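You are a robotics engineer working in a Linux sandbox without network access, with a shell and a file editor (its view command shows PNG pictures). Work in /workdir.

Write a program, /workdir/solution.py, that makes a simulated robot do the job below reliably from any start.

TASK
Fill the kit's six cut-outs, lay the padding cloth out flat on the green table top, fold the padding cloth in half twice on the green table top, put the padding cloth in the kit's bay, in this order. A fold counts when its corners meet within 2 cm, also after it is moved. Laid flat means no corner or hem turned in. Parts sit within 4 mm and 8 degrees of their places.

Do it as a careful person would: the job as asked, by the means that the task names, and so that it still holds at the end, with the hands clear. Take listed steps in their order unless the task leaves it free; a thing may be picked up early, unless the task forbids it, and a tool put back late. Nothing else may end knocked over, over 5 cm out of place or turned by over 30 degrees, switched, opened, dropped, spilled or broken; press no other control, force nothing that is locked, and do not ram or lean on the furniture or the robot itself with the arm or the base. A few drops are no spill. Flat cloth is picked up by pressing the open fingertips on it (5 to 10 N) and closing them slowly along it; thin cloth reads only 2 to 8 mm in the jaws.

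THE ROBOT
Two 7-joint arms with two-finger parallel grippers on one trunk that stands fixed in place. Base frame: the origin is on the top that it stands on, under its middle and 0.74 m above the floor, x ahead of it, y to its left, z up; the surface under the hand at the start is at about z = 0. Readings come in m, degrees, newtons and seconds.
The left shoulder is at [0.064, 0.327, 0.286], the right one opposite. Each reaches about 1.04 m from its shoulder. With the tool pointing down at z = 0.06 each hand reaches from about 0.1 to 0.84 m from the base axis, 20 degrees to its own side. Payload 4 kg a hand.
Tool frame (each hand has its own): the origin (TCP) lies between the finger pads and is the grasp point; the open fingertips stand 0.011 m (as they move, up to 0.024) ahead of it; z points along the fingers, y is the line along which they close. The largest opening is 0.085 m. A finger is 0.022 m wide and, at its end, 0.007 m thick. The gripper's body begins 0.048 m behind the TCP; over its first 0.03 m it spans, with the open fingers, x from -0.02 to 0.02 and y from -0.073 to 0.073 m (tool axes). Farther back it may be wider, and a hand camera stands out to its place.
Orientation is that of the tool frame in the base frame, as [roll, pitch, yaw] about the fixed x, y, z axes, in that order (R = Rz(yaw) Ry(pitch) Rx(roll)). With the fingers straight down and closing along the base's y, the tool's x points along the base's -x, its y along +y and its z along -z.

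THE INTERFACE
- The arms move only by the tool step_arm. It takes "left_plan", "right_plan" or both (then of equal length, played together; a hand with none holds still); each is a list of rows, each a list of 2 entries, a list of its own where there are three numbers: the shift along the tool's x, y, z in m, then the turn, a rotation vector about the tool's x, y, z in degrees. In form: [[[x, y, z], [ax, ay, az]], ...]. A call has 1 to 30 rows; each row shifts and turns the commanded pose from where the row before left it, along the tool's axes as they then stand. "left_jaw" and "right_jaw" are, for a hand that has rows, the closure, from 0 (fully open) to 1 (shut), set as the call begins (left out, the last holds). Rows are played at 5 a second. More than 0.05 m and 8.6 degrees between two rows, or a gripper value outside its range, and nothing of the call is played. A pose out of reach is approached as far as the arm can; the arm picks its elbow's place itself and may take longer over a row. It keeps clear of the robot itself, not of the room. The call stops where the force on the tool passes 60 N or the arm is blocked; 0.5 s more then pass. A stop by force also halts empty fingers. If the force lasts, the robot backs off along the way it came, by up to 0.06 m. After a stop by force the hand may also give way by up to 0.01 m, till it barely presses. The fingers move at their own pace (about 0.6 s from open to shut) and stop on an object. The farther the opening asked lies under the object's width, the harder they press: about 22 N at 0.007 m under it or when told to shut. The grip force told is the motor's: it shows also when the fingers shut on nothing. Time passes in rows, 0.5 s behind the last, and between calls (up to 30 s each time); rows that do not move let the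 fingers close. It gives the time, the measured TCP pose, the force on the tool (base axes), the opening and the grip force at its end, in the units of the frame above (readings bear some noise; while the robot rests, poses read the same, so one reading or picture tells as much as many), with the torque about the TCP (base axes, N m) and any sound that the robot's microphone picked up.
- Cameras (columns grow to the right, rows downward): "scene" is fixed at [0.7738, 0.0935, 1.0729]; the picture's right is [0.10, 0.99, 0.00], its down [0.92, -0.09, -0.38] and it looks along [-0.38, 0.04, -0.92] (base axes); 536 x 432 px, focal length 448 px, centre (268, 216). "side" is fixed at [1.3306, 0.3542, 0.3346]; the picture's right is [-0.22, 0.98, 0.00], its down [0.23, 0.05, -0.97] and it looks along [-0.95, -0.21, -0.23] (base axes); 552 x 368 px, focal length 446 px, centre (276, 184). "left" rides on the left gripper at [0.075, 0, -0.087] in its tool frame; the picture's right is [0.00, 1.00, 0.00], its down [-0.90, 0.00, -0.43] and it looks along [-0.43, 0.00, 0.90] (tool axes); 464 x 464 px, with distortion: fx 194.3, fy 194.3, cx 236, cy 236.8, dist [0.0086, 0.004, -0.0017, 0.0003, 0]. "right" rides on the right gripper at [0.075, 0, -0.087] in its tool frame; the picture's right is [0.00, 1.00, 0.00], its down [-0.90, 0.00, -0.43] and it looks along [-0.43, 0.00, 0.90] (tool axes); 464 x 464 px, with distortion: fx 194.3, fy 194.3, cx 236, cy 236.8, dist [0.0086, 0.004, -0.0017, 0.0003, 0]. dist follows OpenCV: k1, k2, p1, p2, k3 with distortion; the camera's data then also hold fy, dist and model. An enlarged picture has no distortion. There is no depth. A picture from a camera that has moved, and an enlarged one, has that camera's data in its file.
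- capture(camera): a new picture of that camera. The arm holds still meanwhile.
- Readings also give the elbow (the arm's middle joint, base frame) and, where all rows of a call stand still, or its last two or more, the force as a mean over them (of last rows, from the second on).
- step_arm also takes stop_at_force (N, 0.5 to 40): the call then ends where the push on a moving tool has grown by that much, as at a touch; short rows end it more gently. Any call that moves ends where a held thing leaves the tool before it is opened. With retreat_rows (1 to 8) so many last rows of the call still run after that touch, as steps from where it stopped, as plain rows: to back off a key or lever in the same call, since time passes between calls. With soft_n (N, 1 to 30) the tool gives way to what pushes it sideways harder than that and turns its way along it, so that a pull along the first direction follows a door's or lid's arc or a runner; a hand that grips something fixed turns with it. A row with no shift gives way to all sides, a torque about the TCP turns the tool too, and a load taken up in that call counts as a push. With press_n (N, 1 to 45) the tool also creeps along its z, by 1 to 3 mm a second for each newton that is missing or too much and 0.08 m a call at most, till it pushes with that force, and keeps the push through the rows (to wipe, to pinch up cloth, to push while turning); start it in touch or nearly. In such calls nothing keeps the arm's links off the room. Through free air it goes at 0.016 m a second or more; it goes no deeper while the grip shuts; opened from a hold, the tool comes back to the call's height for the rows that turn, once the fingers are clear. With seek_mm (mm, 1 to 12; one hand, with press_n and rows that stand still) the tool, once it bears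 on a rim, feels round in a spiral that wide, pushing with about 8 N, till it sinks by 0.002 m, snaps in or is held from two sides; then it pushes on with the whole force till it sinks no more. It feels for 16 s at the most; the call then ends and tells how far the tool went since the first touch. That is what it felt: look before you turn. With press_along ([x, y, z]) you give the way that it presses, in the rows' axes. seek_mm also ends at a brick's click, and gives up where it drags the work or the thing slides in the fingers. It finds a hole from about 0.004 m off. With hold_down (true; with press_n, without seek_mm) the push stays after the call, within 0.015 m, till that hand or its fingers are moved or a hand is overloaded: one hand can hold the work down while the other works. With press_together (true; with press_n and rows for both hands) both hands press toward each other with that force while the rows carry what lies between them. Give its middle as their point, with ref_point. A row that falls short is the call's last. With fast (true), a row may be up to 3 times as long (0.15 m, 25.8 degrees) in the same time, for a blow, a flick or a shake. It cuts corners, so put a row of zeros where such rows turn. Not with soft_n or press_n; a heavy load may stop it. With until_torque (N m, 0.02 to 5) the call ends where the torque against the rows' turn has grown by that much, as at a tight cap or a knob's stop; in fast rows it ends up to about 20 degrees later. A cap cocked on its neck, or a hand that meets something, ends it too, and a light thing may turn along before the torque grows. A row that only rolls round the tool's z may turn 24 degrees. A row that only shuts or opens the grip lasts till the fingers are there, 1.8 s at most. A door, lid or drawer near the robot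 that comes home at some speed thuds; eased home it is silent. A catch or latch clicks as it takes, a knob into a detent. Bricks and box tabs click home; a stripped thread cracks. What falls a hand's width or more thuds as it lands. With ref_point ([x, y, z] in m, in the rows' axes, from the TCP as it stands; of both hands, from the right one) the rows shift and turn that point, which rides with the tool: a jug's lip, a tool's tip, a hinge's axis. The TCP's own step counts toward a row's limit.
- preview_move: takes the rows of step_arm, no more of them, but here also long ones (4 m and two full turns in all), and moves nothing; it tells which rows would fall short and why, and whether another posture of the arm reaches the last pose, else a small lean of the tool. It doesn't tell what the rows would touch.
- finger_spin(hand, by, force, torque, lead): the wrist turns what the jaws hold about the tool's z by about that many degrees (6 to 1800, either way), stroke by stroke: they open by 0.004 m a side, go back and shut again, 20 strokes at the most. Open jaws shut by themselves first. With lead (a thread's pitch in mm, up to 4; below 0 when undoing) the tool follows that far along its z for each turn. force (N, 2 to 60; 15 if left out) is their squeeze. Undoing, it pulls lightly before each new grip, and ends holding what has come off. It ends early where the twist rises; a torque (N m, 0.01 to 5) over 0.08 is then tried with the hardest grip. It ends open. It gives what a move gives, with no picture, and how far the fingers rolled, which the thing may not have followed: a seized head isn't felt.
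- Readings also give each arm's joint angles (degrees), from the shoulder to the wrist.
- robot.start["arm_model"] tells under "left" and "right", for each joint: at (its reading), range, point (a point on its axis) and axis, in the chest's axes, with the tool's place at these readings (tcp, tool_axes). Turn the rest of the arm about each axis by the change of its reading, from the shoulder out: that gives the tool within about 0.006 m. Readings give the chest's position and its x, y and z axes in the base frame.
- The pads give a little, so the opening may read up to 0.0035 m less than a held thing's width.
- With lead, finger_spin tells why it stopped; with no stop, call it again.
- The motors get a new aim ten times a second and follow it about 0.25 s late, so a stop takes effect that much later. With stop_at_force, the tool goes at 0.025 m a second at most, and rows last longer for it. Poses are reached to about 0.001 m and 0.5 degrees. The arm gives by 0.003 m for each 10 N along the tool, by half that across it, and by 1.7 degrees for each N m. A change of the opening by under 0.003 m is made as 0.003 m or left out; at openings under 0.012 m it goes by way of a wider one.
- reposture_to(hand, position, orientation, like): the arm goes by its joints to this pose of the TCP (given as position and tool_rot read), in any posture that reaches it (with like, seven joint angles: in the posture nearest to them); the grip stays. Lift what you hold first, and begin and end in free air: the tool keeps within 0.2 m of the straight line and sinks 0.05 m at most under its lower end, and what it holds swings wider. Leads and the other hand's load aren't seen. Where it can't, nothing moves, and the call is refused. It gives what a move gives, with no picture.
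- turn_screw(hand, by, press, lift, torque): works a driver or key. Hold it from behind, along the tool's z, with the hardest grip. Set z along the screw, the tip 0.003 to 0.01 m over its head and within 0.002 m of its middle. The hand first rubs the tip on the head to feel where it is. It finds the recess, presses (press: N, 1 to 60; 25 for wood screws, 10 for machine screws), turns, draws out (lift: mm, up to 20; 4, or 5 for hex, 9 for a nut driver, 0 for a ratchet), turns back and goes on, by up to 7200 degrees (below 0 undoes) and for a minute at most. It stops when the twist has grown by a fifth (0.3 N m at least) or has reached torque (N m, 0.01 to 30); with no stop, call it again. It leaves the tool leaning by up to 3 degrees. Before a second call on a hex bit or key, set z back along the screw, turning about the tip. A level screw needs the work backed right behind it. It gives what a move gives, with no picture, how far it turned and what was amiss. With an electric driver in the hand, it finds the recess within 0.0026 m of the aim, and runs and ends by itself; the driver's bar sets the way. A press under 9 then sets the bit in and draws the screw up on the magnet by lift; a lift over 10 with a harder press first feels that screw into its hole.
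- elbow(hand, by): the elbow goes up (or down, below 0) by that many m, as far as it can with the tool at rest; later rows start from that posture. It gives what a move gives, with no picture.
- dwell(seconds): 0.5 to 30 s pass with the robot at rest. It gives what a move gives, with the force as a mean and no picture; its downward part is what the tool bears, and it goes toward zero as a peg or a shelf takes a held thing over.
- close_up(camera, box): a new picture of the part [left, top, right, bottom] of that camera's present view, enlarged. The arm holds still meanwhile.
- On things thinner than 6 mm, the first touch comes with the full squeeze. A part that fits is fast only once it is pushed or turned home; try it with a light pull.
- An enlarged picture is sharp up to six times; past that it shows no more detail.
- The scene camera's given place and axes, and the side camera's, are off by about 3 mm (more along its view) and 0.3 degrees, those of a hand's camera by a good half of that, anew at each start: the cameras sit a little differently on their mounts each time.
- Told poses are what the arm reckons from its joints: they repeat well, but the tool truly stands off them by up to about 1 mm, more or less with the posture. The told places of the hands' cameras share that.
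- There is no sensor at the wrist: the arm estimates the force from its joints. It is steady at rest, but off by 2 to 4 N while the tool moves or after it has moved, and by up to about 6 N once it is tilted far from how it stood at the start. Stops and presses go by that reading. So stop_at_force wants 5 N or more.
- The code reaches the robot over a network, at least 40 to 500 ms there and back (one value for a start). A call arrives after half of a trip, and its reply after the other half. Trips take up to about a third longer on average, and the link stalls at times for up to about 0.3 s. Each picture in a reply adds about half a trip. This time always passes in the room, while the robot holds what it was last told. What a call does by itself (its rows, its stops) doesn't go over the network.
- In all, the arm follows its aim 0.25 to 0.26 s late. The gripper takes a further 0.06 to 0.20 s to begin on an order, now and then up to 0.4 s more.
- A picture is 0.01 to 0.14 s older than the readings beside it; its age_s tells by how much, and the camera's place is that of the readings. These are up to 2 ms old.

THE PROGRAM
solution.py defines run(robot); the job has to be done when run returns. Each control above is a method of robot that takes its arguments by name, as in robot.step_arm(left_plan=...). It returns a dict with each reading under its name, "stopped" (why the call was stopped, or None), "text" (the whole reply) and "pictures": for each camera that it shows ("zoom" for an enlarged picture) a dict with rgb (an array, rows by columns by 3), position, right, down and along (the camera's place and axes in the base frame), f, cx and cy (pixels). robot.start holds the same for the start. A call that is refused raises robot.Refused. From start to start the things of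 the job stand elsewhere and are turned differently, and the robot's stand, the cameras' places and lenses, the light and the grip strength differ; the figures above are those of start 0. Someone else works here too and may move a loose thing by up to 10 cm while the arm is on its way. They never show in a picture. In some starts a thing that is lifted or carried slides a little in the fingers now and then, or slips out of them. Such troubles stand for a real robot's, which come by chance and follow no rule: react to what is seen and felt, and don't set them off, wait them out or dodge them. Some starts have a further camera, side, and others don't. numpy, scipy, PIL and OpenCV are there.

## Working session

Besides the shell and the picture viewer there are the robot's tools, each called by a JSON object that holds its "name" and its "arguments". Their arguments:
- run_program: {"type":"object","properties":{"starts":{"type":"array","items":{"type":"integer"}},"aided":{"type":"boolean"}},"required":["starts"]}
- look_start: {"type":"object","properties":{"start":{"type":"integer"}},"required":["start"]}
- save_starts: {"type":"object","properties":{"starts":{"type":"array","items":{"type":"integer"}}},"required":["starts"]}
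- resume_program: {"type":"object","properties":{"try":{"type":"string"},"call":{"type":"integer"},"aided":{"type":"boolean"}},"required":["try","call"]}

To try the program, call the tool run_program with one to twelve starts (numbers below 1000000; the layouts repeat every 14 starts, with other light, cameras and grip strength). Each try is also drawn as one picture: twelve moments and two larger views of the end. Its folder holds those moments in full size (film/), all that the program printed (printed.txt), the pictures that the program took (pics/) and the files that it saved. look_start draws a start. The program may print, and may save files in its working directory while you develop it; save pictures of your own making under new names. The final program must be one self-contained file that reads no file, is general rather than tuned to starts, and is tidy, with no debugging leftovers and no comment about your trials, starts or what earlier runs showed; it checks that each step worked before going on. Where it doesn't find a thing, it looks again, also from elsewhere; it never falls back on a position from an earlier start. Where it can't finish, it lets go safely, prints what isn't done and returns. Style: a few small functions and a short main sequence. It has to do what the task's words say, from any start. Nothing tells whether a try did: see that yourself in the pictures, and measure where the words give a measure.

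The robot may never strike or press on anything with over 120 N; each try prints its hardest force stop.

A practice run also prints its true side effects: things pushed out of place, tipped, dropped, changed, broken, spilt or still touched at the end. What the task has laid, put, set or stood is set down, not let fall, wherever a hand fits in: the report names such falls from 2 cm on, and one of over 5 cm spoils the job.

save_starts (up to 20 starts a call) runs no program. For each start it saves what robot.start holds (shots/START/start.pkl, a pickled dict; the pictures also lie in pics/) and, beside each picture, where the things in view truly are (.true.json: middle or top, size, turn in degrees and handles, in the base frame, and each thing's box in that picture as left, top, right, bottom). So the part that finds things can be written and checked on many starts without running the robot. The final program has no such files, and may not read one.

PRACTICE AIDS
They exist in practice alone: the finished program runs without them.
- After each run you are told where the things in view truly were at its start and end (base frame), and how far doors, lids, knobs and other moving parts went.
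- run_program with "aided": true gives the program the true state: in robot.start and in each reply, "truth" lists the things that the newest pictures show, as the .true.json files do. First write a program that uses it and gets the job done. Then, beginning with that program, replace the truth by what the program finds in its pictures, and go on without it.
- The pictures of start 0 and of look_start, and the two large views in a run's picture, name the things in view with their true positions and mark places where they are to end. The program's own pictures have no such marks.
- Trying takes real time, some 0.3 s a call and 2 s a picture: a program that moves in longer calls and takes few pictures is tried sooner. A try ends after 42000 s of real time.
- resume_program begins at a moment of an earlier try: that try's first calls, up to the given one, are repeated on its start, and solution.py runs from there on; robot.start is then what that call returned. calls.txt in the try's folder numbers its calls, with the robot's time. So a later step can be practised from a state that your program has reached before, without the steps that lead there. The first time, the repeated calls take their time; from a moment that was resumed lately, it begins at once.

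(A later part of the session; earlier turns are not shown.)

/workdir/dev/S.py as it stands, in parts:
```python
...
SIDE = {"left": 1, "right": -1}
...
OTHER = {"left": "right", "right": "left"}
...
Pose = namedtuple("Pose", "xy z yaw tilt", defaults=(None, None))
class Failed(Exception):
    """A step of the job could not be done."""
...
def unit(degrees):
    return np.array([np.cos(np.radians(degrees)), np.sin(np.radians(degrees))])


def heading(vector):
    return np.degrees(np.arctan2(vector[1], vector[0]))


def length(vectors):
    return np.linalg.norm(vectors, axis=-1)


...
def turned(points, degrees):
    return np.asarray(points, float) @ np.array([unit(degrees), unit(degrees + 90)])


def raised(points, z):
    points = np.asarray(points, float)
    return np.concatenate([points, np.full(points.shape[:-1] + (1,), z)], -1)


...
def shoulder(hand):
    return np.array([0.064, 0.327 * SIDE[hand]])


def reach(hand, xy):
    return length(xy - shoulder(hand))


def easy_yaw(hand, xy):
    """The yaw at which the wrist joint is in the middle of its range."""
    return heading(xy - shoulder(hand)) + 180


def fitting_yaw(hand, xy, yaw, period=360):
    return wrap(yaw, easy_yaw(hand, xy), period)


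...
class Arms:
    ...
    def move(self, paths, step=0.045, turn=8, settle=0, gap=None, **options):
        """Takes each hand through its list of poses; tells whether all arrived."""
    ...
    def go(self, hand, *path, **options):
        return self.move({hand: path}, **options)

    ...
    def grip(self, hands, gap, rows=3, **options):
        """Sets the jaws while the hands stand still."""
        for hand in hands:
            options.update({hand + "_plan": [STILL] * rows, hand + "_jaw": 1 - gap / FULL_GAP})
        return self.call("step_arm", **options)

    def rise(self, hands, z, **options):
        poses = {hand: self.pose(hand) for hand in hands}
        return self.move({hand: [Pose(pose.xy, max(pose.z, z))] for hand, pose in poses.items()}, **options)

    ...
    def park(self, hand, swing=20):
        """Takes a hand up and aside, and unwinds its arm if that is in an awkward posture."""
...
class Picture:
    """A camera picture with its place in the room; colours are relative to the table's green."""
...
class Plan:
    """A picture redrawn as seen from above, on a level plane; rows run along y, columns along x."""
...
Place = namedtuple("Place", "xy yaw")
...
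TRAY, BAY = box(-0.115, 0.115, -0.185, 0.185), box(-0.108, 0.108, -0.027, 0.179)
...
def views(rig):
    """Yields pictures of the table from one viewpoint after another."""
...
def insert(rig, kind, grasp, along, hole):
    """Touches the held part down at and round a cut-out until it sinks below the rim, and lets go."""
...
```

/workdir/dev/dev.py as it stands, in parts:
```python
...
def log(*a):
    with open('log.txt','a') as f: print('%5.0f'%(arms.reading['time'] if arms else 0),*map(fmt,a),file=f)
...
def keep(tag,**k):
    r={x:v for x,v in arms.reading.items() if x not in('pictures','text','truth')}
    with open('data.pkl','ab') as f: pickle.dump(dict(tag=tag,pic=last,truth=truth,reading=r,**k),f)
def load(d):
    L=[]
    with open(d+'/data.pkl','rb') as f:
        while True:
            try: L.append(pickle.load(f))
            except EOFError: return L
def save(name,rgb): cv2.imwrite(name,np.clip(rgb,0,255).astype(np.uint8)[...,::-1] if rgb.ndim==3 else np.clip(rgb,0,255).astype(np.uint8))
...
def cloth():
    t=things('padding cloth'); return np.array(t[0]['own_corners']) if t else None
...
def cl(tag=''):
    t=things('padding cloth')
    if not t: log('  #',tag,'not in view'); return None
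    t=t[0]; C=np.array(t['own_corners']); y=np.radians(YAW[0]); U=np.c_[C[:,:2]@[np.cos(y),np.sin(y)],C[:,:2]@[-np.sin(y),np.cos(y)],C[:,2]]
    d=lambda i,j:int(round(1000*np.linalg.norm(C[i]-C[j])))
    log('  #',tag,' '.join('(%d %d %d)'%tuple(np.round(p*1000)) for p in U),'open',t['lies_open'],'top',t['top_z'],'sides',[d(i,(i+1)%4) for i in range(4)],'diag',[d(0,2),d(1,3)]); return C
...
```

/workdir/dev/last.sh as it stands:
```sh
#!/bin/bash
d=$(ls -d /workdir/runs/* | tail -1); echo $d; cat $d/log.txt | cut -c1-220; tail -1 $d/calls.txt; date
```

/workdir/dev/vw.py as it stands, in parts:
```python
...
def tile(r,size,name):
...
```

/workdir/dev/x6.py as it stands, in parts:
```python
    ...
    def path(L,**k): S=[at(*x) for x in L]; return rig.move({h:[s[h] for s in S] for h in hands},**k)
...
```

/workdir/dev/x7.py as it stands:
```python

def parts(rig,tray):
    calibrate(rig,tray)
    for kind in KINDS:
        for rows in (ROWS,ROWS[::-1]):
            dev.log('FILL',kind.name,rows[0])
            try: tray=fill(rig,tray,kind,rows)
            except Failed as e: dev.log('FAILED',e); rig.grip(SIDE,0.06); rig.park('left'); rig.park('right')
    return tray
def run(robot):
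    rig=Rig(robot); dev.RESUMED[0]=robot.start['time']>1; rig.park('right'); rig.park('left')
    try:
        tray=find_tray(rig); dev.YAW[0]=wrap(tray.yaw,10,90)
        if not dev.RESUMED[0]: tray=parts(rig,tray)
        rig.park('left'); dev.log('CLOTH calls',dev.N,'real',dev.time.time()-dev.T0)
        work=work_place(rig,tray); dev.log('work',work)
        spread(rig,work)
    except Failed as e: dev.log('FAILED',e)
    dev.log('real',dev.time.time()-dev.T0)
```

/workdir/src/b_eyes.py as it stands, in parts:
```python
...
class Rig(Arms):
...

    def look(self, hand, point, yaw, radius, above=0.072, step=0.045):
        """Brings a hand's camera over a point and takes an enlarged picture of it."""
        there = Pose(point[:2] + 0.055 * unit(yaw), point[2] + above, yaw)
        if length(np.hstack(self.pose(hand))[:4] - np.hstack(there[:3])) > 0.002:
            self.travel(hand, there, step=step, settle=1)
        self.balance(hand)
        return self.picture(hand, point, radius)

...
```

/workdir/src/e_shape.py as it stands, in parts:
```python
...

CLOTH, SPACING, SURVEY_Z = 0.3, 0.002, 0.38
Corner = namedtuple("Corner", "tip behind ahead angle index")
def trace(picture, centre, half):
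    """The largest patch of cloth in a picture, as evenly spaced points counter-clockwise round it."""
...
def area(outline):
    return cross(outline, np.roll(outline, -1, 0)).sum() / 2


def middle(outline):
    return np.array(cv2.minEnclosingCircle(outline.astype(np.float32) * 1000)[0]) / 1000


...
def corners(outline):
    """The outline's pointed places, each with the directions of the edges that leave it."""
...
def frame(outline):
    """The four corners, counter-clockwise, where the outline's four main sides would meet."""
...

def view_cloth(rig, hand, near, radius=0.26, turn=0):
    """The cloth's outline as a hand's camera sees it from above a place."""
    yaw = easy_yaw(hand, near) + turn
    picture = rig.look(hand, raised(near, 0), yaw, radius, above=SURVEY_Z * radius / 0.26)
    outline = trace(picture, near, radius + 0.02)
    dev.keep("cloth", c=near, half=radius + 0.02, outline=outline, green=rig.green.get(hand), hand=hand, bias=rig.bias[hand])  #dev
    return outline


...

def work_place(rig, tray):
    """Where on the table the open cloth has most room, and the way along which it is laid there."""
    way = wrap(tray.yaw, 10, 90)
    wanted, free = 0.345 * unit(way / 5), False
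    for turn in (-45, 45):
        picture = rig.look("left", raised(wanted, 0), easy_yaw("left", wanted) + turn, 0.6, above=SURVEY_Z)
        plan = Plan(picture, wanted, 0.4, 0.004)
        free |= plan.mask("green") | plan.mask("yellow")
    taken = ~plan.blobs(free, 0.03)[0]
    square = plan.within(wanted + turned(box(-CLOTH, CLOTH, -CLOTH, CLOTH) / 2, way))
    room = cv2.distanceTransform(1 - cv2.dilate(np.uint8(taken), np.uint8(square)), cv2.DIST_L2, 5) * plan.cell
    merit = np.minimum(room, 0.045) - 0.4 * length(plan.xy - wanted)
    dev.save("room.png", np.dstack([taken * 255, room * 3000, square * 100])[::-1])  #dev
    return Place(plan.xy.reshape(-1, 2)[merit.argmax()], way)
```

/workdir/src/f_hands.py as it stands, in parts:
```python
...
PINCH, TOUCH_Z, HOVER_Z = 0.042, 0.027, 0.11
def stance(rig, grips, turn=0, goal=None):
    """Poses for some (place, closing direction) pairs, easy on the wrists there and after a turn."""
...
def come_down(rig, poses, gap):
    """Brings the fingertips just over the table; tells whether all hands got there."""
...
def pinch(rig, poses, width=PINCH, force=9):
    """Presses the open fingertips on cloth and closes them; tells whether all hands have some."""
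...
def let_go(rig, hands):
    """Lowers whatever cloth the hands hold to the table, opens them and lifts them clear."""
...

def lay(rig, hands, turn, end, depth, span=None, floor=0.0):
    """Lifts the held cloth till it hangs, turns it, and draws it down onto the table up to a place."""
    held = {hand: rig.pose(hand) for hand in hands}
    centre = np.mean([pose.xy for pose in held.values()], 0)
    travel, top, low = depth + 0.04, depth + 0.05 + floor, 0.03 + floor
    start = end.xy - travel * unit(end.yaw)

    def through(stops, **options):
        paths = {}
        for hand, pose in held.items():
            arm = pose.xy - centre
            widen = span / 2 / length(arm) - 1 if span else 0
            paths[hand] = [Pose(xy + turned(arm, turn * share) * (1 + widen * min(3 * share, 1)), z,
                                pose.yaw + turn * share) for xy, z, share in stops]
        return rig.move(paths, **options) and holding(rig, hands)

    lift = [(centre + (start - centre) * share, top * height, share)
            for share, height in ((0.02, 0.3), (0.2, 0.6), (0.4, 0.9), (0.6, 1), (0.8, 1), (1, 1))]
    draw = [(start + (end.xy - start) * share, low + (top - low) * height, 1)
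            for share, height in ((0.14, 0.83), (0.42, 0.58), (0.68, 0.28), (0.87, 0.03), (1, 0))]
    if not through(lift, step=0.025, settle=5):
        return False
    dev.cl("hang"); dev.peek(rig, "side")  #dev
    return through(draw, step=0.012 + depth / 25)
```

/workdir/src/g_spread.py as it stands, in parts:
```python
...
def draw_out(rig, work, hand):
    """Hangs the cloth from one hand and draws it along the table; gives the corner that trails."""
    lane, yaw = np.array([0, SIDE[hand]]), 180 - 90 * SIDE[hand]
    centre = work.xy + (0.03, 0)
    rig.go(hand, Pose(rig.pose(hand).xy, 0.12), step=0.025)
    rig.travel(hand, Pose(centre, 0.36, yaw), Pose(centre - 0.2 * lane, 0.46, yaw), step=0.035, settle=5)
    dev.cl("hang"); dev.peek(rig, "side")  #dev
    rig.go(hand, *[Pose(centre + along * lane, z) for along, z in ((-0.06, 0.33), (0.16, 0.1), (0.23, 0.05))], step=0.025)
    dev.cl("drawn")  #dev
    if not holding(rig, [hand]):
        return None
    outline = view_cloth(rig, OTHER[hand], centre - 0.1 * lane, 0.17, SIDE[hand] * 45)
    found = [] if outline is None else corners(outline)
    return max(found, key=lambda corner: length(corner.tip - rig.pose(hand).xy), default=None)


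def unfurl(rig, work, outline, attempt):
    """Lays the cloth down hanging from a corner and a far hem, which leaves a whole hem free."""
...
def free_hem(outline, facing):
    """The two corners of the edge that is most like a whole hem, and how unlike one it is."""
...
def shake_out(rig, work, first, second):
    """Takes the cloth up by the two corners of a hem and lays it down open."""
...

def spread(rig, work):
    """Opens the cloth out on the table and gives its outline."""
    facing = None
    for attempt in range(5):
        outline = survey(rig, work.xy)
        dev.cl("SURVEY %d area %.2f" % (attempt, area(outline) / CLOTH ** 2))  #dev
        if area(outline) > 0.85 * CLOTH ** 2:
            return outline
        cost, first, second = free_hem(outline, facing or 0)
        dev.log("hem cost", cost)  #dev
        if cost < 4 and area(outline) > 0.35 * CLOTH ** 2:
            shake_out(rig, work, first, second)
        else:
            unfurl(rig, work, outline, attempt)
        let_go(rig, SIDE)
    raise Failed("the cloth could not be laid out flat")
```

```bash
cd /workdir && dev/last.sh; python3 dev/vw.py 4 380 cloth,peek 051_start1
```

```text
/workdir/runs/051_start1
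  442   # start (122 -42 11) (148 -332 18) (433 -353 6) (422 -50 13) open 0.97 top 0.018 sides [290 287 303 301] diag [440 393]
  442 [[ 0.3352 -0.1602]
 [ 0.5532  0.0532]
 [ 0.3381  0.2745]
 [ 0.1086  0.0545]] [0.3122 0.305  0.3087 0.318 ] [0.4347 0.4446]
  452   # skimmed left (122 -42 11) (134 -344 18) (433 -353 6) (422 -50 13) open 0.97 top 0.018 sides [302 300 303 301] diag [440 412]
  453   # risen (122 -42 11) (134 -344 18) (433 -353 6) (422 -50 13) open 0.97 top 0.018 sides [302 300 303 301] diag [440 412]
  456 z 0.0254
  458   # dabbed (122 -42 11) (132 -345 16) (433 -353 6) (422 -50 13) open 0.97 top 0.016 sides [303 302 303 301] diag [440 414]
  476   # skimmed left (176 12 12) (173 -290 16) (479 -310 4) (475 1 3) open 0.98 top 0.016 sides [302 308 311 299] diag [442 420]
  477   # risen (179 15 11) (174 -288 16) (481 -308 4) (482 1 9) open 0.99 top 0.016 sides [303 308 309 303] diag [442 422]
  481 z 0.025
  482   # dabbed (179 15 11) (174 -288 16) (481 -308 4) (482 1 9) open 0.99 top 0.016 sides [303 308 309 303] diag [442 422]
  499   # skimmed right (179 15 11) (174 -288 16) (481 -308 4) (482 1 9) open 0.99 top 0.016 sides [303 308 309 303] diag [442 422]
  500   # risen (179 15 11) (174 -288 16) (481 -308 4) (482 1 9) open 0.99 top 0.016 sides [303 308 309 303] diag [442 422]
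  504 z 0.0239
  505   # dabbed (179 15 11) (174 -288 16) (481 -308 4) (482 1 9) open 0.99 top 0.016 sides [303 308 309 303] diag [442 422]
  518   # ironed (179 15 11) (174 -288 16) (481 -308 4) (482 1 9) open 0.99 top 0.016 sides [303 308 309 303] diag [442 422]
  518 [[ 0.3045 -0.0687]
 [ 0.4916  0.1853]
 [ 0.3442  0.3497]
 [ 0.1087  0.1364]] [0.2836 0.3155 0.2207 0.3177] [0.4203 0.3859]
  533   # pressed (177 17 1) (174 -288 16) (481 -308 4) (482 1 9) open 0.99 top 0.016 sides [306 308 309 305] diag [445 422]
  534   # slid 9 (175 19 1) (174 -288 16) (481 -310 5) (482 1 9) open 0.99 top 0.016 sides [308 308 310 308] diag [449 422]
  535   # slid 17 (170 21 1) (177 -285 16) (482 -310 5) (479 -1 10) open 0.98 top 0.016 sides [307 305 309 311] diag [455 414]
  536   # slid 26 (169 23 1) (182 -282 16) (481 -310 5) (477 -4 10) open 0.95 top 0.016 sides [306 301 306 310] diag [456 406]
  537   # slid 34 (166 25 1) (186 -278 16) (479 -310 6) (472 -7 10) open 0.92 top 0.016 sides [304 295 303 308] diag [458 394]
  538   # risen (184 18 7) (183 -279 16) (484 -312 5) (478 -6 9) open 0.93 top 0.016 sides [298 303 306 295] diag [446 402]
  557   # squared (184 18 7) (183 -279 16) (484 -312 5) (478 -6 9) open 0.93 top 0.016 sides [298 303 306 295] diag [446 402]
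  557 [[ 0.3137 -0.0627]
 [ 0.4969  0.1921]
 [ 0.3451  0.3363]
 [ 0.1151  0.1393]] [0.2834 0.3139 0.2094 0.3028] [0.4002 0.3855]
318 556.8 s close_up
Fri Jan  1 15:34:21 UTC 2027
```

View /workdir/dev/m1.png

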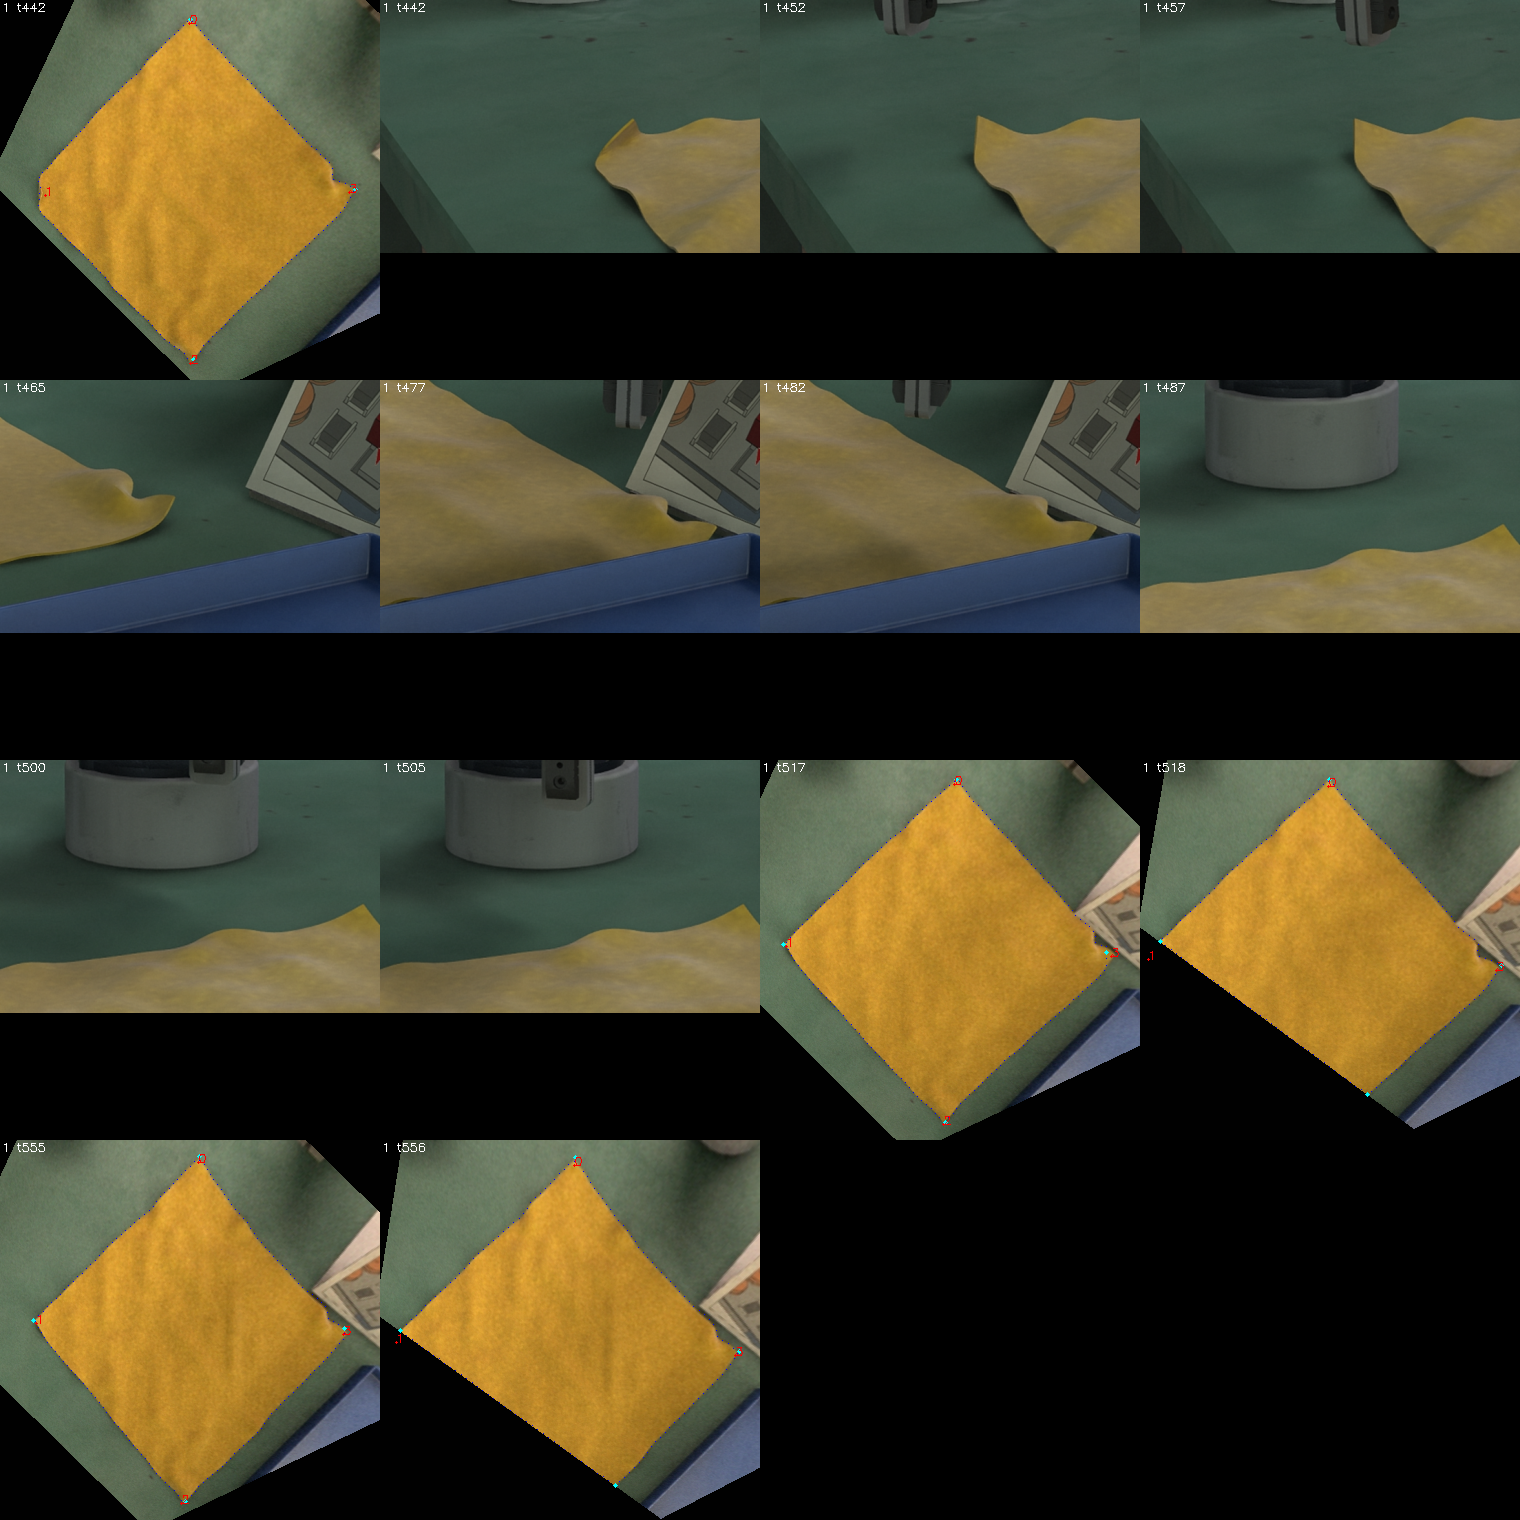

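```bash
cd /workdir && cat > dev/t11.py <<'E'
import sys; sys.path.insert(0,'/workdir/dev')
from S import *
L=[r for r in dev.load('runs/051_start1') if r['tag']=='cloth']+[r for r in dev.load('runs/050_start1') if r['tag']=='cloth']
T=[]
for r in (L[1],L[9],L[6]):
    p=Plan(Picture(r['pic'],r['green']),r['c'],0.28,0.0014,0.002)
    T.append(np.vstack([cv2.applyColorMap(np.clip(np.nan_to_num(x)*200,0,255).astype(np.uint8),cv2.COLORMAP_NIPY_SPECTRAL if hasattr(cv2,'COLORMAP_NIPY_SPECTRAL') else cv2.COLORMAP_TURBO)[...,::-1] for x in (-p.blue+0.1,p.red+0.1)]))
im=np.hstack(T); bar=cv2.applyColorMap(np.tile(np.clip((np.linspace(-0.1,1.1,im.shape[1])+0.1)*200,0,255).astype(np.uint8),(20,1)),cv2.COLORMAP_TURBO)[...,::-1].copy()
for v in np.arange(0,1.1,0.2): cv2.putText(bar,'%.1f'%v,(int((v+0.1)/1.2*im.shape[1]),14),0,0.45,(0,0,0),1)
dev.save('dev/m1.png',np.vstack([im,bar]))
E
python3 dev/t11.py
```

```text
(no output)
```

View /workdir/dev/m1.png

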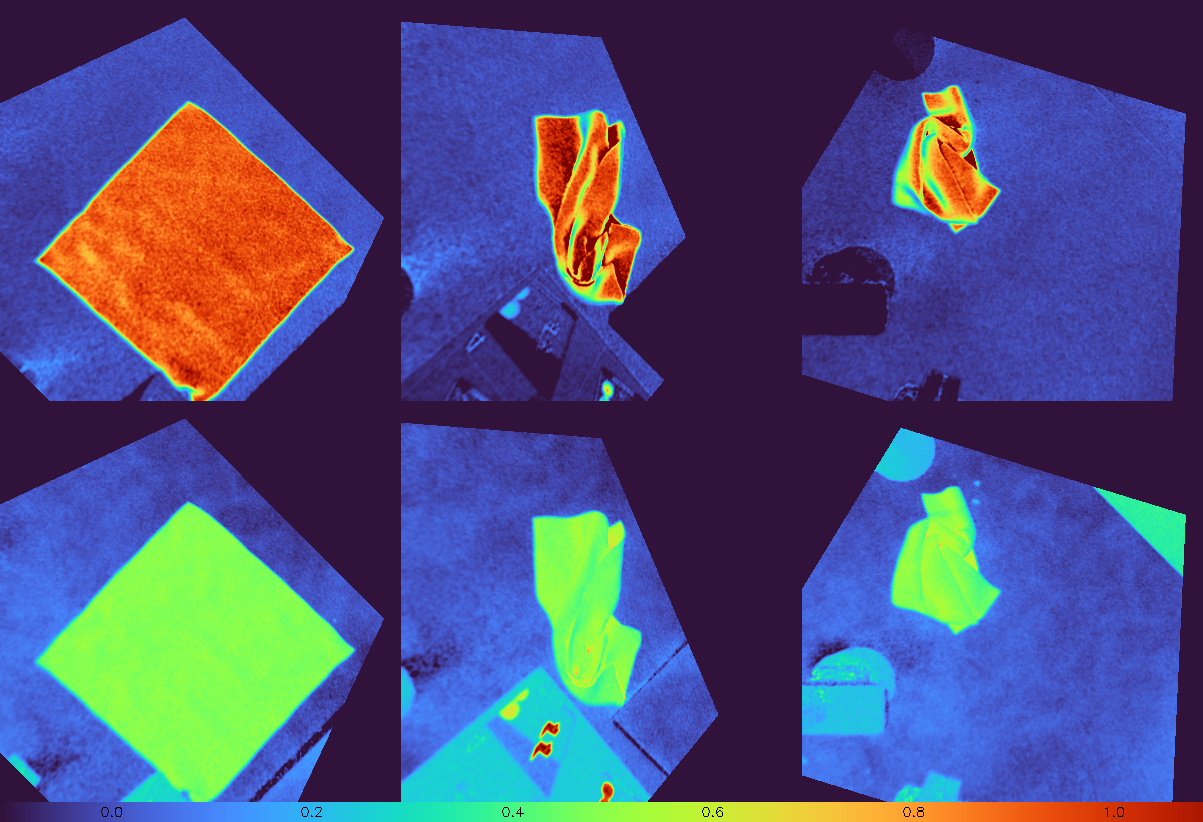

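```bash
cd /workdir && python3 - <<'E'
p='src/e_shape.py'; s=open(p).read()
a=s.index('def view_cloth('); b=s.index('def work_place(')
s=s[:a]+'''def sides(points):
    return length(np.roll(points, -1, 0) - points)


def view_cloth(rig, hand, near, radius=0.27, turn=0):
    """The cloth's outline as a hand's camera sees it from above a place."""
    yaw = easy_yaw(hand, near) + turn
    picture = rig.look(hand, raised(near, 0), yaw, radius, above=1.45 * radius, aside=0.1 * radius)
    outline = trace(picture, near, radius + 0.02)
    dev.keep("cloth", c=near, half=radius + 0.02, outline=outline, green=rig.green.get(hand), hand=hand, bias=rig.bias[hand])  #dev
    return outline


def survey(rig, near, radius=0.27):
    """Clears the view and gives the cloth's outline, looking for it elsewhere if need be."""
    rig.park("right")
    rig.park("left")
    rig.grip(SIDE, 0)
    elsewhere = (trace(picture, (0.35, 0.1), 0.6) for picture in views(rig))
    for _ in range(8):
        over = shoulder("left") - np.clip(reach("left", near), 0.25, 0.62) * unit(easy_yaw("left", near))
        over[0] = max(over[0], 0.2)
        outline = view_cloth(rig, "left", over, radius)
        if outline is None:
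            outline = next((each for each in elsewhere if each is not None), None)
            if outline is None:
                break
        elif length(outline - over).max() < radius - 0.025 or radius > 0.25 and length(middle(outline) - near) < 0.01:
            return outline
        near, radius = middle(outline), 0.27
    raise Failed("the cloth was not found")


'''+s[b:]
s=s.replace("CLOTH, SPACING, SURVEY_Z = 0.3, 0.002, 0.38","CLOTH, SPACING = 0.305, 0.002").replace("above=SURVEY_Z)","above=0.38)")
open(p,'w').write(s)
p='src/b_eyes.py'; s=open(p).read()
s=s.replace("above=0.072, step=0.045):","above=0.072, aside=0.0, step=0.045):").replace("point[:2] + 0.055 * unit(yaw)","point[:2] + (0.055 - aside) * unit(yaw)")
open(p,'w').write(s)
p='src/f_hands.py'; s=open(p).read()
s=s.replace("span=None, floor=0.0):","span=None, clear=0.0):")
s=s.replace("travel, top, low = depth + 0.04, depth + 0.05 + floor, 0.03 + floor","travel, top, low = depth + 0.04, depth + 0.05, 0.03 + clear / 10")
s=s.replace("share, top * height, share)","share, (top + clear) * height, share)")
s=s.replace("for share, height in ((0.14, 0.83),","for share, height in ((0, 1), (0.14, 0.83),")
open(p,'w').write(s)
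p='src/g_spread.py'; s=open(p).read()
s=s.replace("centre - 0.1 * lane, 0.17, SIDE[hand] * 45)","centre - 0.05 * lane, 0.2, SIDE[hand] * 45)")
a=s.index('def spread(')
s=s[:a]+'''def nearer_hand(xy):
    return min(SIDE, key=lambda hand: abs(reach(hand, xy) - 0.45))


def smooth_corner(rig, tip, centre):
    """Holds the cloth down with one hand while the other brushes a curled corner outward."""
    out, hand = unit(heading(tip - centre)), nearer_hand(tip)
    start, anchor = tip - 0.06 * out, 2 * centre - tip + 0.08 * out
    hand = min(SIDE, key=lambda each: reach(each, start) + reach(OTHER[each], anchor))
    poses = stance(rig, {hand: (start, heading(out)), OTHER[hand]: (anchor, heading(out))})
    poses[hand] = poses[hand]._replace(z=TOUCH_Z + 0.003)
    if come_down(rig, poses, 0):
        rig.grip([OTHER[hand]], 0, rows=4, press_n=4, hold_down=True)
        rig.go(hand, Pose(tip + 0.015 * out, poses[hand].z), step=0.008)
    dev.cl("smoothed")  #dev
    rig.rise([hand], HOVER_Z, step=0.02)
    rig.rise(SIDE, HOVER_Z, step=0.02)


def stretch(rig, ends, by):
    """Draws two opposite corners apart under pressing fingertips."""
    right, left = min((ends, ends[::-1]), key=lambda pair: reach("right", pair[0]) + reach("left", pair[1]))
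    out = unit(heading(left - right))
    poses = stance(rig, {"left": (left - 0.035 * out, heading(out)), "right": (right + 0.035 * out, heading(out))})
    if come_down(rig, poses, 0):
        rig.grip(SIDE, 0, rows=4, press_n=3)
        rig.move({hand: [Pose(pose.xy + SIDE[hand] * by / 2 * out, rig.pose(hand).z)] for hand, pose in poses.items()},
                 step=0.004, press_n=3)
    dev.cl("stretched")  #dev
    rig.rise(SIDE, HOVER_Z, step=0.02)


def spread(rig, work):
    """Opens the cloth out flat and square on the table; gives its corners."""
    touches = 0
    for attempt in range(12):
        outline = survey(rig, work.xy)
        square = frame(outline)
        missing = [length(outline - point).min() for point in square]
        diagonals = length(square[:2] - square[2:])
        dev.cl("SURVEY %d area %.2f" % (attempt, area(outline) / CLOTH ** 2))  #dev
        dev.log("frame", np.round(sides(square) * 1000), np.round(diagonals * 1000), "missing", np.round(np.array(missing) * 1000), "fill", area(outline) / area(square))  #dev
        if area(outline) > 0.85 * CLOTH ** 2 and max(missing) < 0.04 and np.ptp(sides(square)) < 0.03 and touches < 5:
            touches += 1
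            if max(missing) > 0.012:
                smooth_corner(rig, square[np.argmax(missing)], square.mean(0))
            elif np.ptp(diagonals) > 0.012:
                stretch(rig, square[diagonals.argmin()::2], 0.8 * np.ptp(diagonals) + 0.004)
            else:
                return square
            continue
        touches = 0
        cost, first, second = free_hem(outline, 0)
        dev.log("hem cost", cost)  #dev
        if cost < 4 and area(outline) > 0.4 * CLOTH ** 2:
            shake_out(rig, work, first, second)
        else:
            unfurl(rig, work, outline, attempt)
        let_go(rig, SIDE)
    raise Failed("the cloth could not be laid out flat")
'''
s=s.replace("out, hand = unit(heading(tip - centre)), nearer_hand(tip)","out = unit(heading(tip - centre))")
s=s.replace('''def nearer_hand(xy):
    return min(SIDE, key=lambda hand: abs(reach(hand, xy) - 0.45))


''','')
open(p,'w').write(s)
E
cat > src/h_fold.py <<'E'


# ---------------------------------------------------------------- folding and packing

FOLD_PINCH = 0.046


def facing_first(points, way):
    """The four corners rolled round so that the first two are those of the side that faces a way."""
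    leading = max(range(4), key=lambda i: unit(heading(points[(i + 1) % 4] - points[i]) - 90) @ unit(way))
    return np.roll(points, -leading, 0)


def fold(rig, hands, points, way):
    """Lifts the cloth by its middle line, so that the halves hang together, and lays it down again."""
    a, b, c, d = facing_first(points, way)
    centre, line = points.mean(0), heading(b + c - a - d)
    apart = 0.09 * (len(hands) - 1) * unit(line)
    poses = stance(rig, {hand: (centre + SIDE[hand] * apart, line + 90) for hand in hands})
    end = Place(centre + 0.09 * unit(line - 90), line - 90)
    dev.log("fold at", centre, line, dev.foldcheck(centre, line))  #dev
    done = pinch(rig, poses, FOLD_PINCH) and lay(rig, hands, 0, end, length(a + b - c - d) / 4 - 0.015)
    let_go(rig, hands)
    return done


def pack(rig, tray, points, way):
    """Takes the folded cloth up by its last fold, which wraps all layers, and lays it in the bay."""
    a, b, c, d = facing_first(points, way)
    facing, depth = heading(b - a) - 90, length(a + b - c - d) / 2 - 0.013
    xy = (a + b) / 2 - 0.013 * unit(facing)
    bay = tray.xy + turned(BAY.mean(0), tray.yaw)
    end = Place(bay + (depth / 2 + 0.002) * unit(tray.yaw), tray.yaw)
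    pose = Pose(xy, TOUCH_Z, fitting_yaw("left", xy, facing + 90))
    turn = fitting_yaw("left", bay, tray.yaw + 90) - pose.yaw
    done = pinch(rig, {"left": pose}, FOLD_PINCH) and lay(rig, ["left"], turn, end, depth, clear=0.04)
    let_go(rig, ["left"])
    return done
E
cat >> dev/dev.py <<'E'
def foldcheck(centre,line):
    C=cloth()
    if C is None: return None
    y=np.radians(line); d=C[:,:2]-centre; n=d@[np.sin(y),-np.cos(y)]; e=d@[np.cos(y),np.sin(y)]
    return 'n',np.round(n*1000),'e',np.round(e*1000)
def result(tag):
    C=cloth()
    if C is None: return log('RESULT',tag,'not seen')
    D=np.linalg.norm(C[:,None]-C,axis=2)*1000
    if tag=='fold1': log('RESULT',tag,sorted(np.round(D[np.triu_indices(4,1)]))[:2])
    else: log('RESULT',tag,'max',round(D.max()))
E
python3 - <<'E'
p='/workdir/dev/x7.py'; s=open(p).read()
s=s.replace('''        spread(rig,work)
''','''        F=spread(rig,work); dev.log('FLAT calls',dev.N)
        def meas(tag,near,r):
            o=survey(rig,near,r); F=frame(o); dev.cl(tag); dev.result(tag); R=cv2.minAreaRect(np.float32(o)*1000)
            dev.log('frame',np.round(sides(F)*1000),'rect',np.round(R[1]),'missing',[round(1000*length(o-q).min()) for q in F],'calls',dev.N); return F
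        fold(rig,SIDE,F,work.yaw); F=meas('fold1',work.xy+0.02*unit(work.yaw),0.24)
        fold(rig,['left'],F,work.yaw+90); F=meas('fold2',F.mean(0)+0.02*unit(work.yaw+90),0.2)
        pack(rig,tray,F,work.yaw+90); F=meas('bay',tray.xy+turned(BAY.mean(0),tray.yaw),0.2); rig.park('left')
''')
open(p,'w').write(s)
E
dev/build.sh dev/x7.py
```

```text
(no output)
```

{"name": "run_program", "arguments": {"starts": [0,2,3,4,5,6,9,13], "aided": true}}

```text
start 0: the program ran to its end; ended at 1178 s after 528 calls; force stops 0; side effects: none; picture: runs/052_start0/film.png
truly, at the start (base frame, m): lashing coil middle [0.396, -0.081, 0.013], turned -134.0 degrees; small cam buckle middle [0.424, 0.202, 0.01], turned -72.0 degrees; edge guard middle [0.487, 0.149, 0.018], turned -156.0 degrees; lashing coil middle [0.497, -0.009, 0.013], turned 40.0 degrees; small cam buckle middle [0.368, 0.095, 0.01], turned 47.0 degrees; edge guard middle [0.283, 0.094, 0.018], turned -145.0 degrees; padding cloth middle [0.198, -0.143, 0.019], its own corners [[0.172, -0.244, 0.007], [0.242, -0.173, 0.002], [0.282, -0.114, 0.001], [0.143, -0.093, 0.002]], 21% lying open; green table top top [0.276, 0.163, 0.0], turned 45.0 degrees; kit's bay top [0.54, 0.365, 0.004], turned 45.0 degrees; leaflet middle [0.362, 0.521, 0.133], turned 42.0 degrees; kit tray middle [0.594, 0.311, 0.012], turned 45.0 degrees
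truly, at the end (base frame, m): lashing coil middle [0.647, 0.166, 0.029], turned -134.0 degrees; small cam buckle middle [0.649, 0.265, 0.026], turned 45.0 degrees; edge guard middle [0.747, 0.265, 0.034], turned 45.0 degrees; lashing coil middle [0.599, 0.214, 0.029], turned -6.0 degrees; small cam buckle middle [0.698, 0.217, 0.026], turned 45.0 degrees; edge guard middle [0.699, 0.312, 0.034], turned 45.0 degrees; padding cloth middle [0.34, 0.068, 0.003], its own corners [[0.119, 0.087, 0.007], [0.351, 0.25, 0.001], [0.553, 0.057, 0.017], [0.33, -0.141, 0.019]], 94% lying open; green table top top [0.276, 0.163, 0.0], turned 45.0 degrees; kit's bay top [0.54, 0.365, 0.004], turned 45.0 degrees; leaflet middle [0.362, 0.521, 0.133], turned 42.0 degrees; kit tray middle [0.594, 0.311, 0.012], turned 45.0 degrees

start 2: the program ran to its end; ended at 649 s after 318 calls; force stops 0; side effects: none; picture: runs/052_start2/film.png
truly, at the start (base frame, m): lashing coil middle [0.272, -0.099, 0.013], turned 132.0 degrees; small cam buckle middle [0.404, 0.258, 0.01], turned -103.0 degrees; edge guard middle [0.597, 0.06, 0.018], turned 175.0 degrees; lashing coil middle [0.449, 0.038, 0.013], turned 61.0 degrees; small cam buckle middle [0.395, 0.136, 0.01], turned -174.0 degrees; edge guard middle [0.478, -0.057, 0.018], turned -68.0 degrees; padding cloth middle [0.146, -0.069, 0.023], its own corners [[0.087, -0.166, 0.008], [0.177, -0.104, 0.009], [0.257, -0.032, 0.001], [0.088, -0.024, 0.001]], 24% lying open; green table top top [0.276, 0.163, 0.0], turned 45.0 degrees; kit's bay top [0.54, 0.365, 0.004], turned 45.0 degrees; leaflet middle [0.323, 0.475, 0.133], turned 44.0 degrees; kit tray middle [0.594, 0.311, 0.012], turned 45.0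 degrees
truly, at the end (base frame, m): lashing coil middle [0.598, 0.214, 0.029], turned 147.0 degrees; small cam buckle middle [0.65, 0.264, 0.026], turned 45.0 degrees; edge guard middle [0.746, 0.265, 0.034], turned 45.0 degrees; lashing coil middle [0.646, 0.166, 0.029], turned 50.0 degrees; small cam buckle middle [0.697, 0.217, 0.026], turned 45.0 degrees; edge guard middle [0.698, 0.313, 0.034], turned 44.0 degrees; padding cloth middle [0.543, 0.375, 0.015], its own corners [[0.492, 0.335, 0.005], [0.451, 0.417, 0.005], [0.431, 0.368, 0.01], [0.447, 0.366, 0.009]], 24% lying open; green table top top [0.276, 0.163, 0.0], turned 45.0 degrees; kit's bay top [0.54, 0.365, 0.004], turned 45.0 degrees; leaflet middle [0.323, 0.475, 0.133], turned 44.0 degrees; kit tray middle [0.594, 0.311, 0.012], turned 45.0 degrees

start 3: the program ran to its end; ended at 1501 s after 698 calls; force stops 0; side effects: none; picture: runs/052_start3/film.png
truly, at the start (base frame, m): lashing coil middle [0.368, 0.213, 0.013], turned -141.0 degrees; small cam buckle middle [0.326, 0.369, 0.01], turned 124.0 degrees; edge guard middle [0.485, 0.094, 0.018], turned -43.0 degrees; lashing coil middle [0.118, 0.136, 0.013], turned 160.0 degrees; small cam buckle middle [0.196, 0.33, 0.01], turned -97.0 degrees; edge guard middle [0.476, 0.227, 0.018], turned 156.0 degrees; padding cloth middle [0.261, -0.113, 0.018], its own corners [[0.325, -0.204, 0.004], [0.312, -0.101, 0.001], [0.286, -0.021, 0.001], [0.169, -0.121, 0.002]], 22% lying open; green table top top [0.18, 0.21, 0.0], turned 90.0 degrees; kit's bay top [0.224, 0.54, 0.004], turned 90.0 degrees; kit tray middle [0.3, 0.54, 0.012], turned 90.0 degrees
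truly, at the end (base frame, m): lashing coil middle [0.439, 0.474, 0.029], turned -156.0 degrees; small cam buckle middle [0.439, 0.546, 0.026], turned 90.0 degrees; edge guard middle [0.372, 0.614, 0.034], turned 90.0 degrees; lashing coil middle [0.372, 0.474, 0.029], turned -111.0 degrees; small cam buckle middle [0.372, 0.547, 0.026], turned 90.0 degrees; edge guard middle [0.44, 0.614, 0.034], turned 90.0 degrees; padding cloth middle [0.199, 0.023, 0.013], its own corners [[0.155, 0.173, 0.021], [0.263, -0.093, 0.013], [0.269, -0.115, 0.005], [0.131, 0.101, 0.002]], 25% lying open; green table top top [0.18, 0.21, 0.0], turned 90.0 degrees; kit's bay top [0.224, 0.54, 0.004], turned 90.0 degrees

start 4: the program ran to its end; ended at 655 s after 348 calls; force stops 0; side effects: none; picture: runs/052_start4/film.png
truly, at the start (base frame, m): lashing coil middle [0.509, 0.104, 0.013], turned 129.0 degrees; small cam buckle middle [0.34, 0.132, 0.01], turned -16.0 degrees; edge guard middle [0.486, -0.018, 0.018], turned 13.0 degrees; lashing coil middle [0.379, 0.256, 0.013], turned -100.0 degrees; small cam buckle middle [0.436, 0.079, 0.01], turned -143.0 degrees; edge guard middle [0.334, 0.036, 0.018], turned 63.0 degrees; padding cloth middle [0.167, -0.138, 0.021], its own corners [[0.11, -0.229, 0.006], [0.203, -0.184, 0.001], [0.263, -0.138, 0.001], [0.111, -0.067, 0.001]], 22% lying open; green table top top [0.276, 0.163, 0.0], turned 45.0 degrees; kit's bay top [0.54, 0.365, 0.004], turned 45.0 degrees; kit tray middle [0.594, 0.311, 0.012], turned 45.0 degrees; leaflet middle [0.396, 0.585, 0.133], turned 41.0 degrees
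truly, at the end (base frame, m): lashing coil middle [0.598, 0.215, 0.029], turned 69.0 degrees; small cam buckle middle [0.65, 0.266, 0.026], turned 45.0 degrees; edge guard middle [0.745, 0.266, 0.034], turned 45.0 degrees; lashing coil middle [0.646, 0.167, 0.029], turned -129.0 degrees; small cam buckle middle [0.697, 0.219, 0.026], turned 45.0 degrees; edge guard middle [0.698, 0.313, 0.034], turned 45.0 degrees; padding cloth middle [0.548, 0.373, 0.022], its own corners [[0.515, 0.286, 0.019], [0.508, 0.336, 0.028], [0.48, 0.361, 0.023], [0.429, 0.321, 0.021]], 26% lying open; green table top top [0.276, 0.163, 0.0], turned 45.0 degrees; kit's bay top [0.541, 0.366, 0.004], turned 45.0 degrees; leaflet middle [0.396, 0.585, 0.133], turned 41.0 degrees; kit tray middle [0.595, 0.312, 0.012], turned 45.0 degrees

start 5: the program ran to its end; ended at 703 s after 327 calls; force stops 0; side effects: none; picture: runs/052_start5/film.png
truly, at the start (base frame, m): lashing coil middle [0.341, -0.062, 0.013], turned -38.0 degrees; small cam buckle middle [0.601, 0.069, 0.01], turned -159.0 degrees; edge guard middle [0.186, 0.062, 0.018], turned -162.0 degrees; lashing coil middle [0.351, 0.047, 0.013], turned -44.0 degrees; small cam buckle middle [0.403, 0.187, 0.01], turned -38.0 degrees; edge guard middle [0.447, 0.035, 0.018], turned 69.0 degrees; padding cloth middle [0.12, -0.141, 0.019], its own corners [[0.095, -0.249, 0.005], [0.162, -0.186, 0.002], [0.2, -0.114, 0.001], [0.063, -0.093, 0.001]], 23% lying open; green table top top [0.276, 0.163, 0.0], turned 45.0 degrees; kit's bay top [0.54, 0.365, 0.004], turned 45.0 degrees; leaflet middle [0.346, 0.546, 0.133], turned 43.0 degrees; kit tray middle [0.594, 0.311, 0.012], turned 45.0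 degrees
truly, at the end (base frame, m): lashing coil middle [0.605, 0.229, 0.029], turned -41.0 degrees; small cam buckle middle [0.659, 0.277, 0.026], turned 41.0 degrees; edge guard middle [0.708, 0.323, 0.034], turned 41.0 degrees; lashing coil middle [0.649, 0.178, 0.029], turned -48.0 degrees; small cam buckle middle [0.703, 0.226, 0.026], turned 41.0 degrees; edge guard middle [0.755, 0.272, 0.034], turned 41.0 degrees; padding cloth middle [0.552, 0.352, 0.018], its own corners [[0.455, 0.24, 0.012], [0.52, 0.453, 0.005], [0.55, 0.426, 0.005], [0.482, 0.238, 0.001]], 35% lying open; green table top top [0.276, 0.163, 0.0], turned 45.0 degrees; kit's bay top [0.555, 0.384, 0.004], turned 42.0 degrees; leaflet middle [0.346, 0.546, 0.133], turned 43.0 degrees; kit tray middle [0.606, 0.327, 0.012], turned 42.0 degrees

start 6: the program ran to its end; ended at 1265 s after 643 calls; force stops 0; side effects: lk cloth on the floor; picture: runs/052_start6/film.png
truly, at the start (base frame, m): lashing coil middle [0.355, 0.203, 0.013], turned -131.0 degrees; small cam buckle middle [0.214, 0.258, 0.01], turned -112.0 degrees; edge guard middle [0.213, 0.154, 0.018], turned -160.0 degrees; lashing coil middle [0.459, 0.156, 0.013], turned 172.0 degrees; small cam buckle middle [0.32, 0.302, 0.01], turned 117.0 degrees; edge guard middle [0.236, 0.348, 0.018], turned 94.0 degrees; padding cloth middle [0.34, -0.082, 0.018], its own corners [[0.393, -0.167, 0.01], [0.397, -0.079, 0.001], [0.371, 0.002, 0.001], [0.249, -0.101, 0.001]], 23% lying open; green table top top [0.18, 0.21, 0.0], turned 90.0 degrees; kit's bay top [0.224, 0.54, 0.004], turned 90.0 degrees; kit tray middle [0.3, 0.54, 0.012], turned 90.0 degrees
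truly, at the end (base frame, m): lashing coil middle [0.372, 0.474, 0.029], turned -134.0 degrees; small cam buckle middle [0.372, 0.546, 0.026], turned 89.0 degrees; edge guard middle [0.372, 0.613, 0.034], turned 90.0 degrees; lashing coil middle [0.439, 0.474, 0.029], turned -173.0 degrees; small cam buckle middle [0.44, 0.546, 0.026], turned 90.0 degrees; edge guard middle [0.44, 0.613, 0.034], turned 90.0 degrees; padding cloth middle [0.596, 0.216, -0.726], its own corners [[0.481, 0.257, -0.716], [0.543, 0.286, -0.737], [0.706, 0.311, -0.739], [0.695, 0.187, -0.711]], 26% lying open; green table top top [0.18, 0.21, 0.0], turned 90.0 degrees; kit's bay top [0.224, 0.54, 0.004], turned 90.0 degrees

start 9: the program ran to its end; ended at 1674 s after 798 calls; force stops 0; side effects: none; picture: runs/052_start9/film.png
truly, at the start (base frame, m): lashing coil middle [0.503, 0.079, 0.013], turned 40.0 degrees; small cam buckle middle [0.311, 0.114, 0.01], turned 154.0 degrees; edge guard middle [0.472, -0.031, 0.018], turned 153.0 degrees; lashing coil middle [0.284, 0.01, 0.013], turned 104.0 degrees; small cam buckle middle [0.399, -0.109, 0.01], turned -139.0 degrees; edge guard middle [0.481, 0.172, 0.018], turned 38.0 degrees; padding cloth middle [0.162, -0.167, 0.019], its own corners [[0.137, -0.269, 0.006], [0.202, -0.201, 0.001], [0.242, -0.104, 0.001], [0.064, -0.124, 0.001]], 25% lying open; green table top top [0.276, 0.163, 0.0], turned 45.0 degrees; kit's bay top [0.54, 0.365, 0.004], turned 45.0 degrees; kit tray middle [0.594, 0.311, 0.012], turned 45.0 degrees; leaflet middle [0.318, 0.511, 0.133], turned 49.0 degrees
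truly, at the end (base frame, m): lashing coil middle [0.647, 0.164, 0.029], turned 25.0 degrees; small cam buckle middle [0.649, 0.263, 0.026], turned 46.0 degrees; edge guard middle [0.698, 0.311, 0.034], turned 45.0 degrees; lashing coil middle [0.598, 0.213, 0.029], turned 105.0 degrees; small cam buckle middle [0.698, 0.216, 0.026], turned 45.0 degrees; edge guard middle [0.746, 0.263, 0.034], turned 45.0 degrees; padding cloth middle [0.342, 0.058, 0.004], its own corners [[0.323, 0.259, 0.001], [0.534, 0.057, 0.011], [0.346, -0.151, 0.001], [0.154, 0.073, 0.015]], 88% lying open; green table top top [0.276, 0.163, 0.0], turned 45.0 degrees; kit's bay top [0.54, 0.365, 0.004], turned 45.0 degrees; leaflet middle [0.318, 0.511, 0.133], turned 49.0 degrees; kit tray middle [0.594, 0.311, 0.012], turned 45.0 degrees

start 13: the program ran to its end; ended at 1930 s after 875 calls; force stops 0; side effects: none; picture: runs/052_start13/film.png
truly, at the start (base frame, m): lashing coil middle [0.233, 0.25, 0.013], turned -151.0 degrees; small cam buckle middle [0.475, 0.165, 0.01], turned -175.0 degrees; edge guard middle [0.552, 0.05, 0.018], turned -114.0 degrees; lashing coil middle [0.566, 0.281, 0.013], turned -61.0 degrees; small cam buckle middle [0.467, 0.052, 0.01], turned -164.0 degrees; edge guard middle [0.382, 0.096, 0.018], turned -41.0 degrees; padding cloth middle [0.441, -0.08, 0.024], its own corners [[0.484, -0.185, 0.005], [0.497, -0.083, 0.001], [0.475, 0.017, 0.001], [0.378, -0.087, 0.001]], 20% lying open; green table top top [0.28, 0.21, 0.0], turned 90.0 degrees; kit's bay top [0.324, 0.54, 0.004], turned 90.0 degrees; kit tray middle [0.4, 0.54, 0.012], turned 90.0 degrees; leaflet middle [0.09, 0.625, 0.133], turned 93.0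 degrees
truly, at the end (base frame, m): lashing coil middle [0.473, 0.474, 0.029], turned -136.0 degrees; small cam buckle middle [0.539, 0.547, 0.026], turned 90.0 degrees; edge guard middle [0.589, 0.06, 0.004], turned 152.0 degrees; lashing coil middle [0.54, 0.475, 0.029], turned -62.0 degrees; small cam buckle middle [0.471, 0.546, 0.026], turned 90.0 degrees; edge guard middle [0.54, 0.615, 0.034], turned 90.0 degrees; padding cloth middle [0.312, -0.018, 0.008], its own corners [[0.439, -0.032, 0.01], [0.293, 0.107, 0.028], [0.453, -0.026, 0.017], [0.281, -0.153, 0.001]], 41% lying open; green table top top [0.28, 0.21, 0.0], turned 90.0 degrees; kit's bay top [0.324, 0.54, 0.004], turned 90.0 degrees
```

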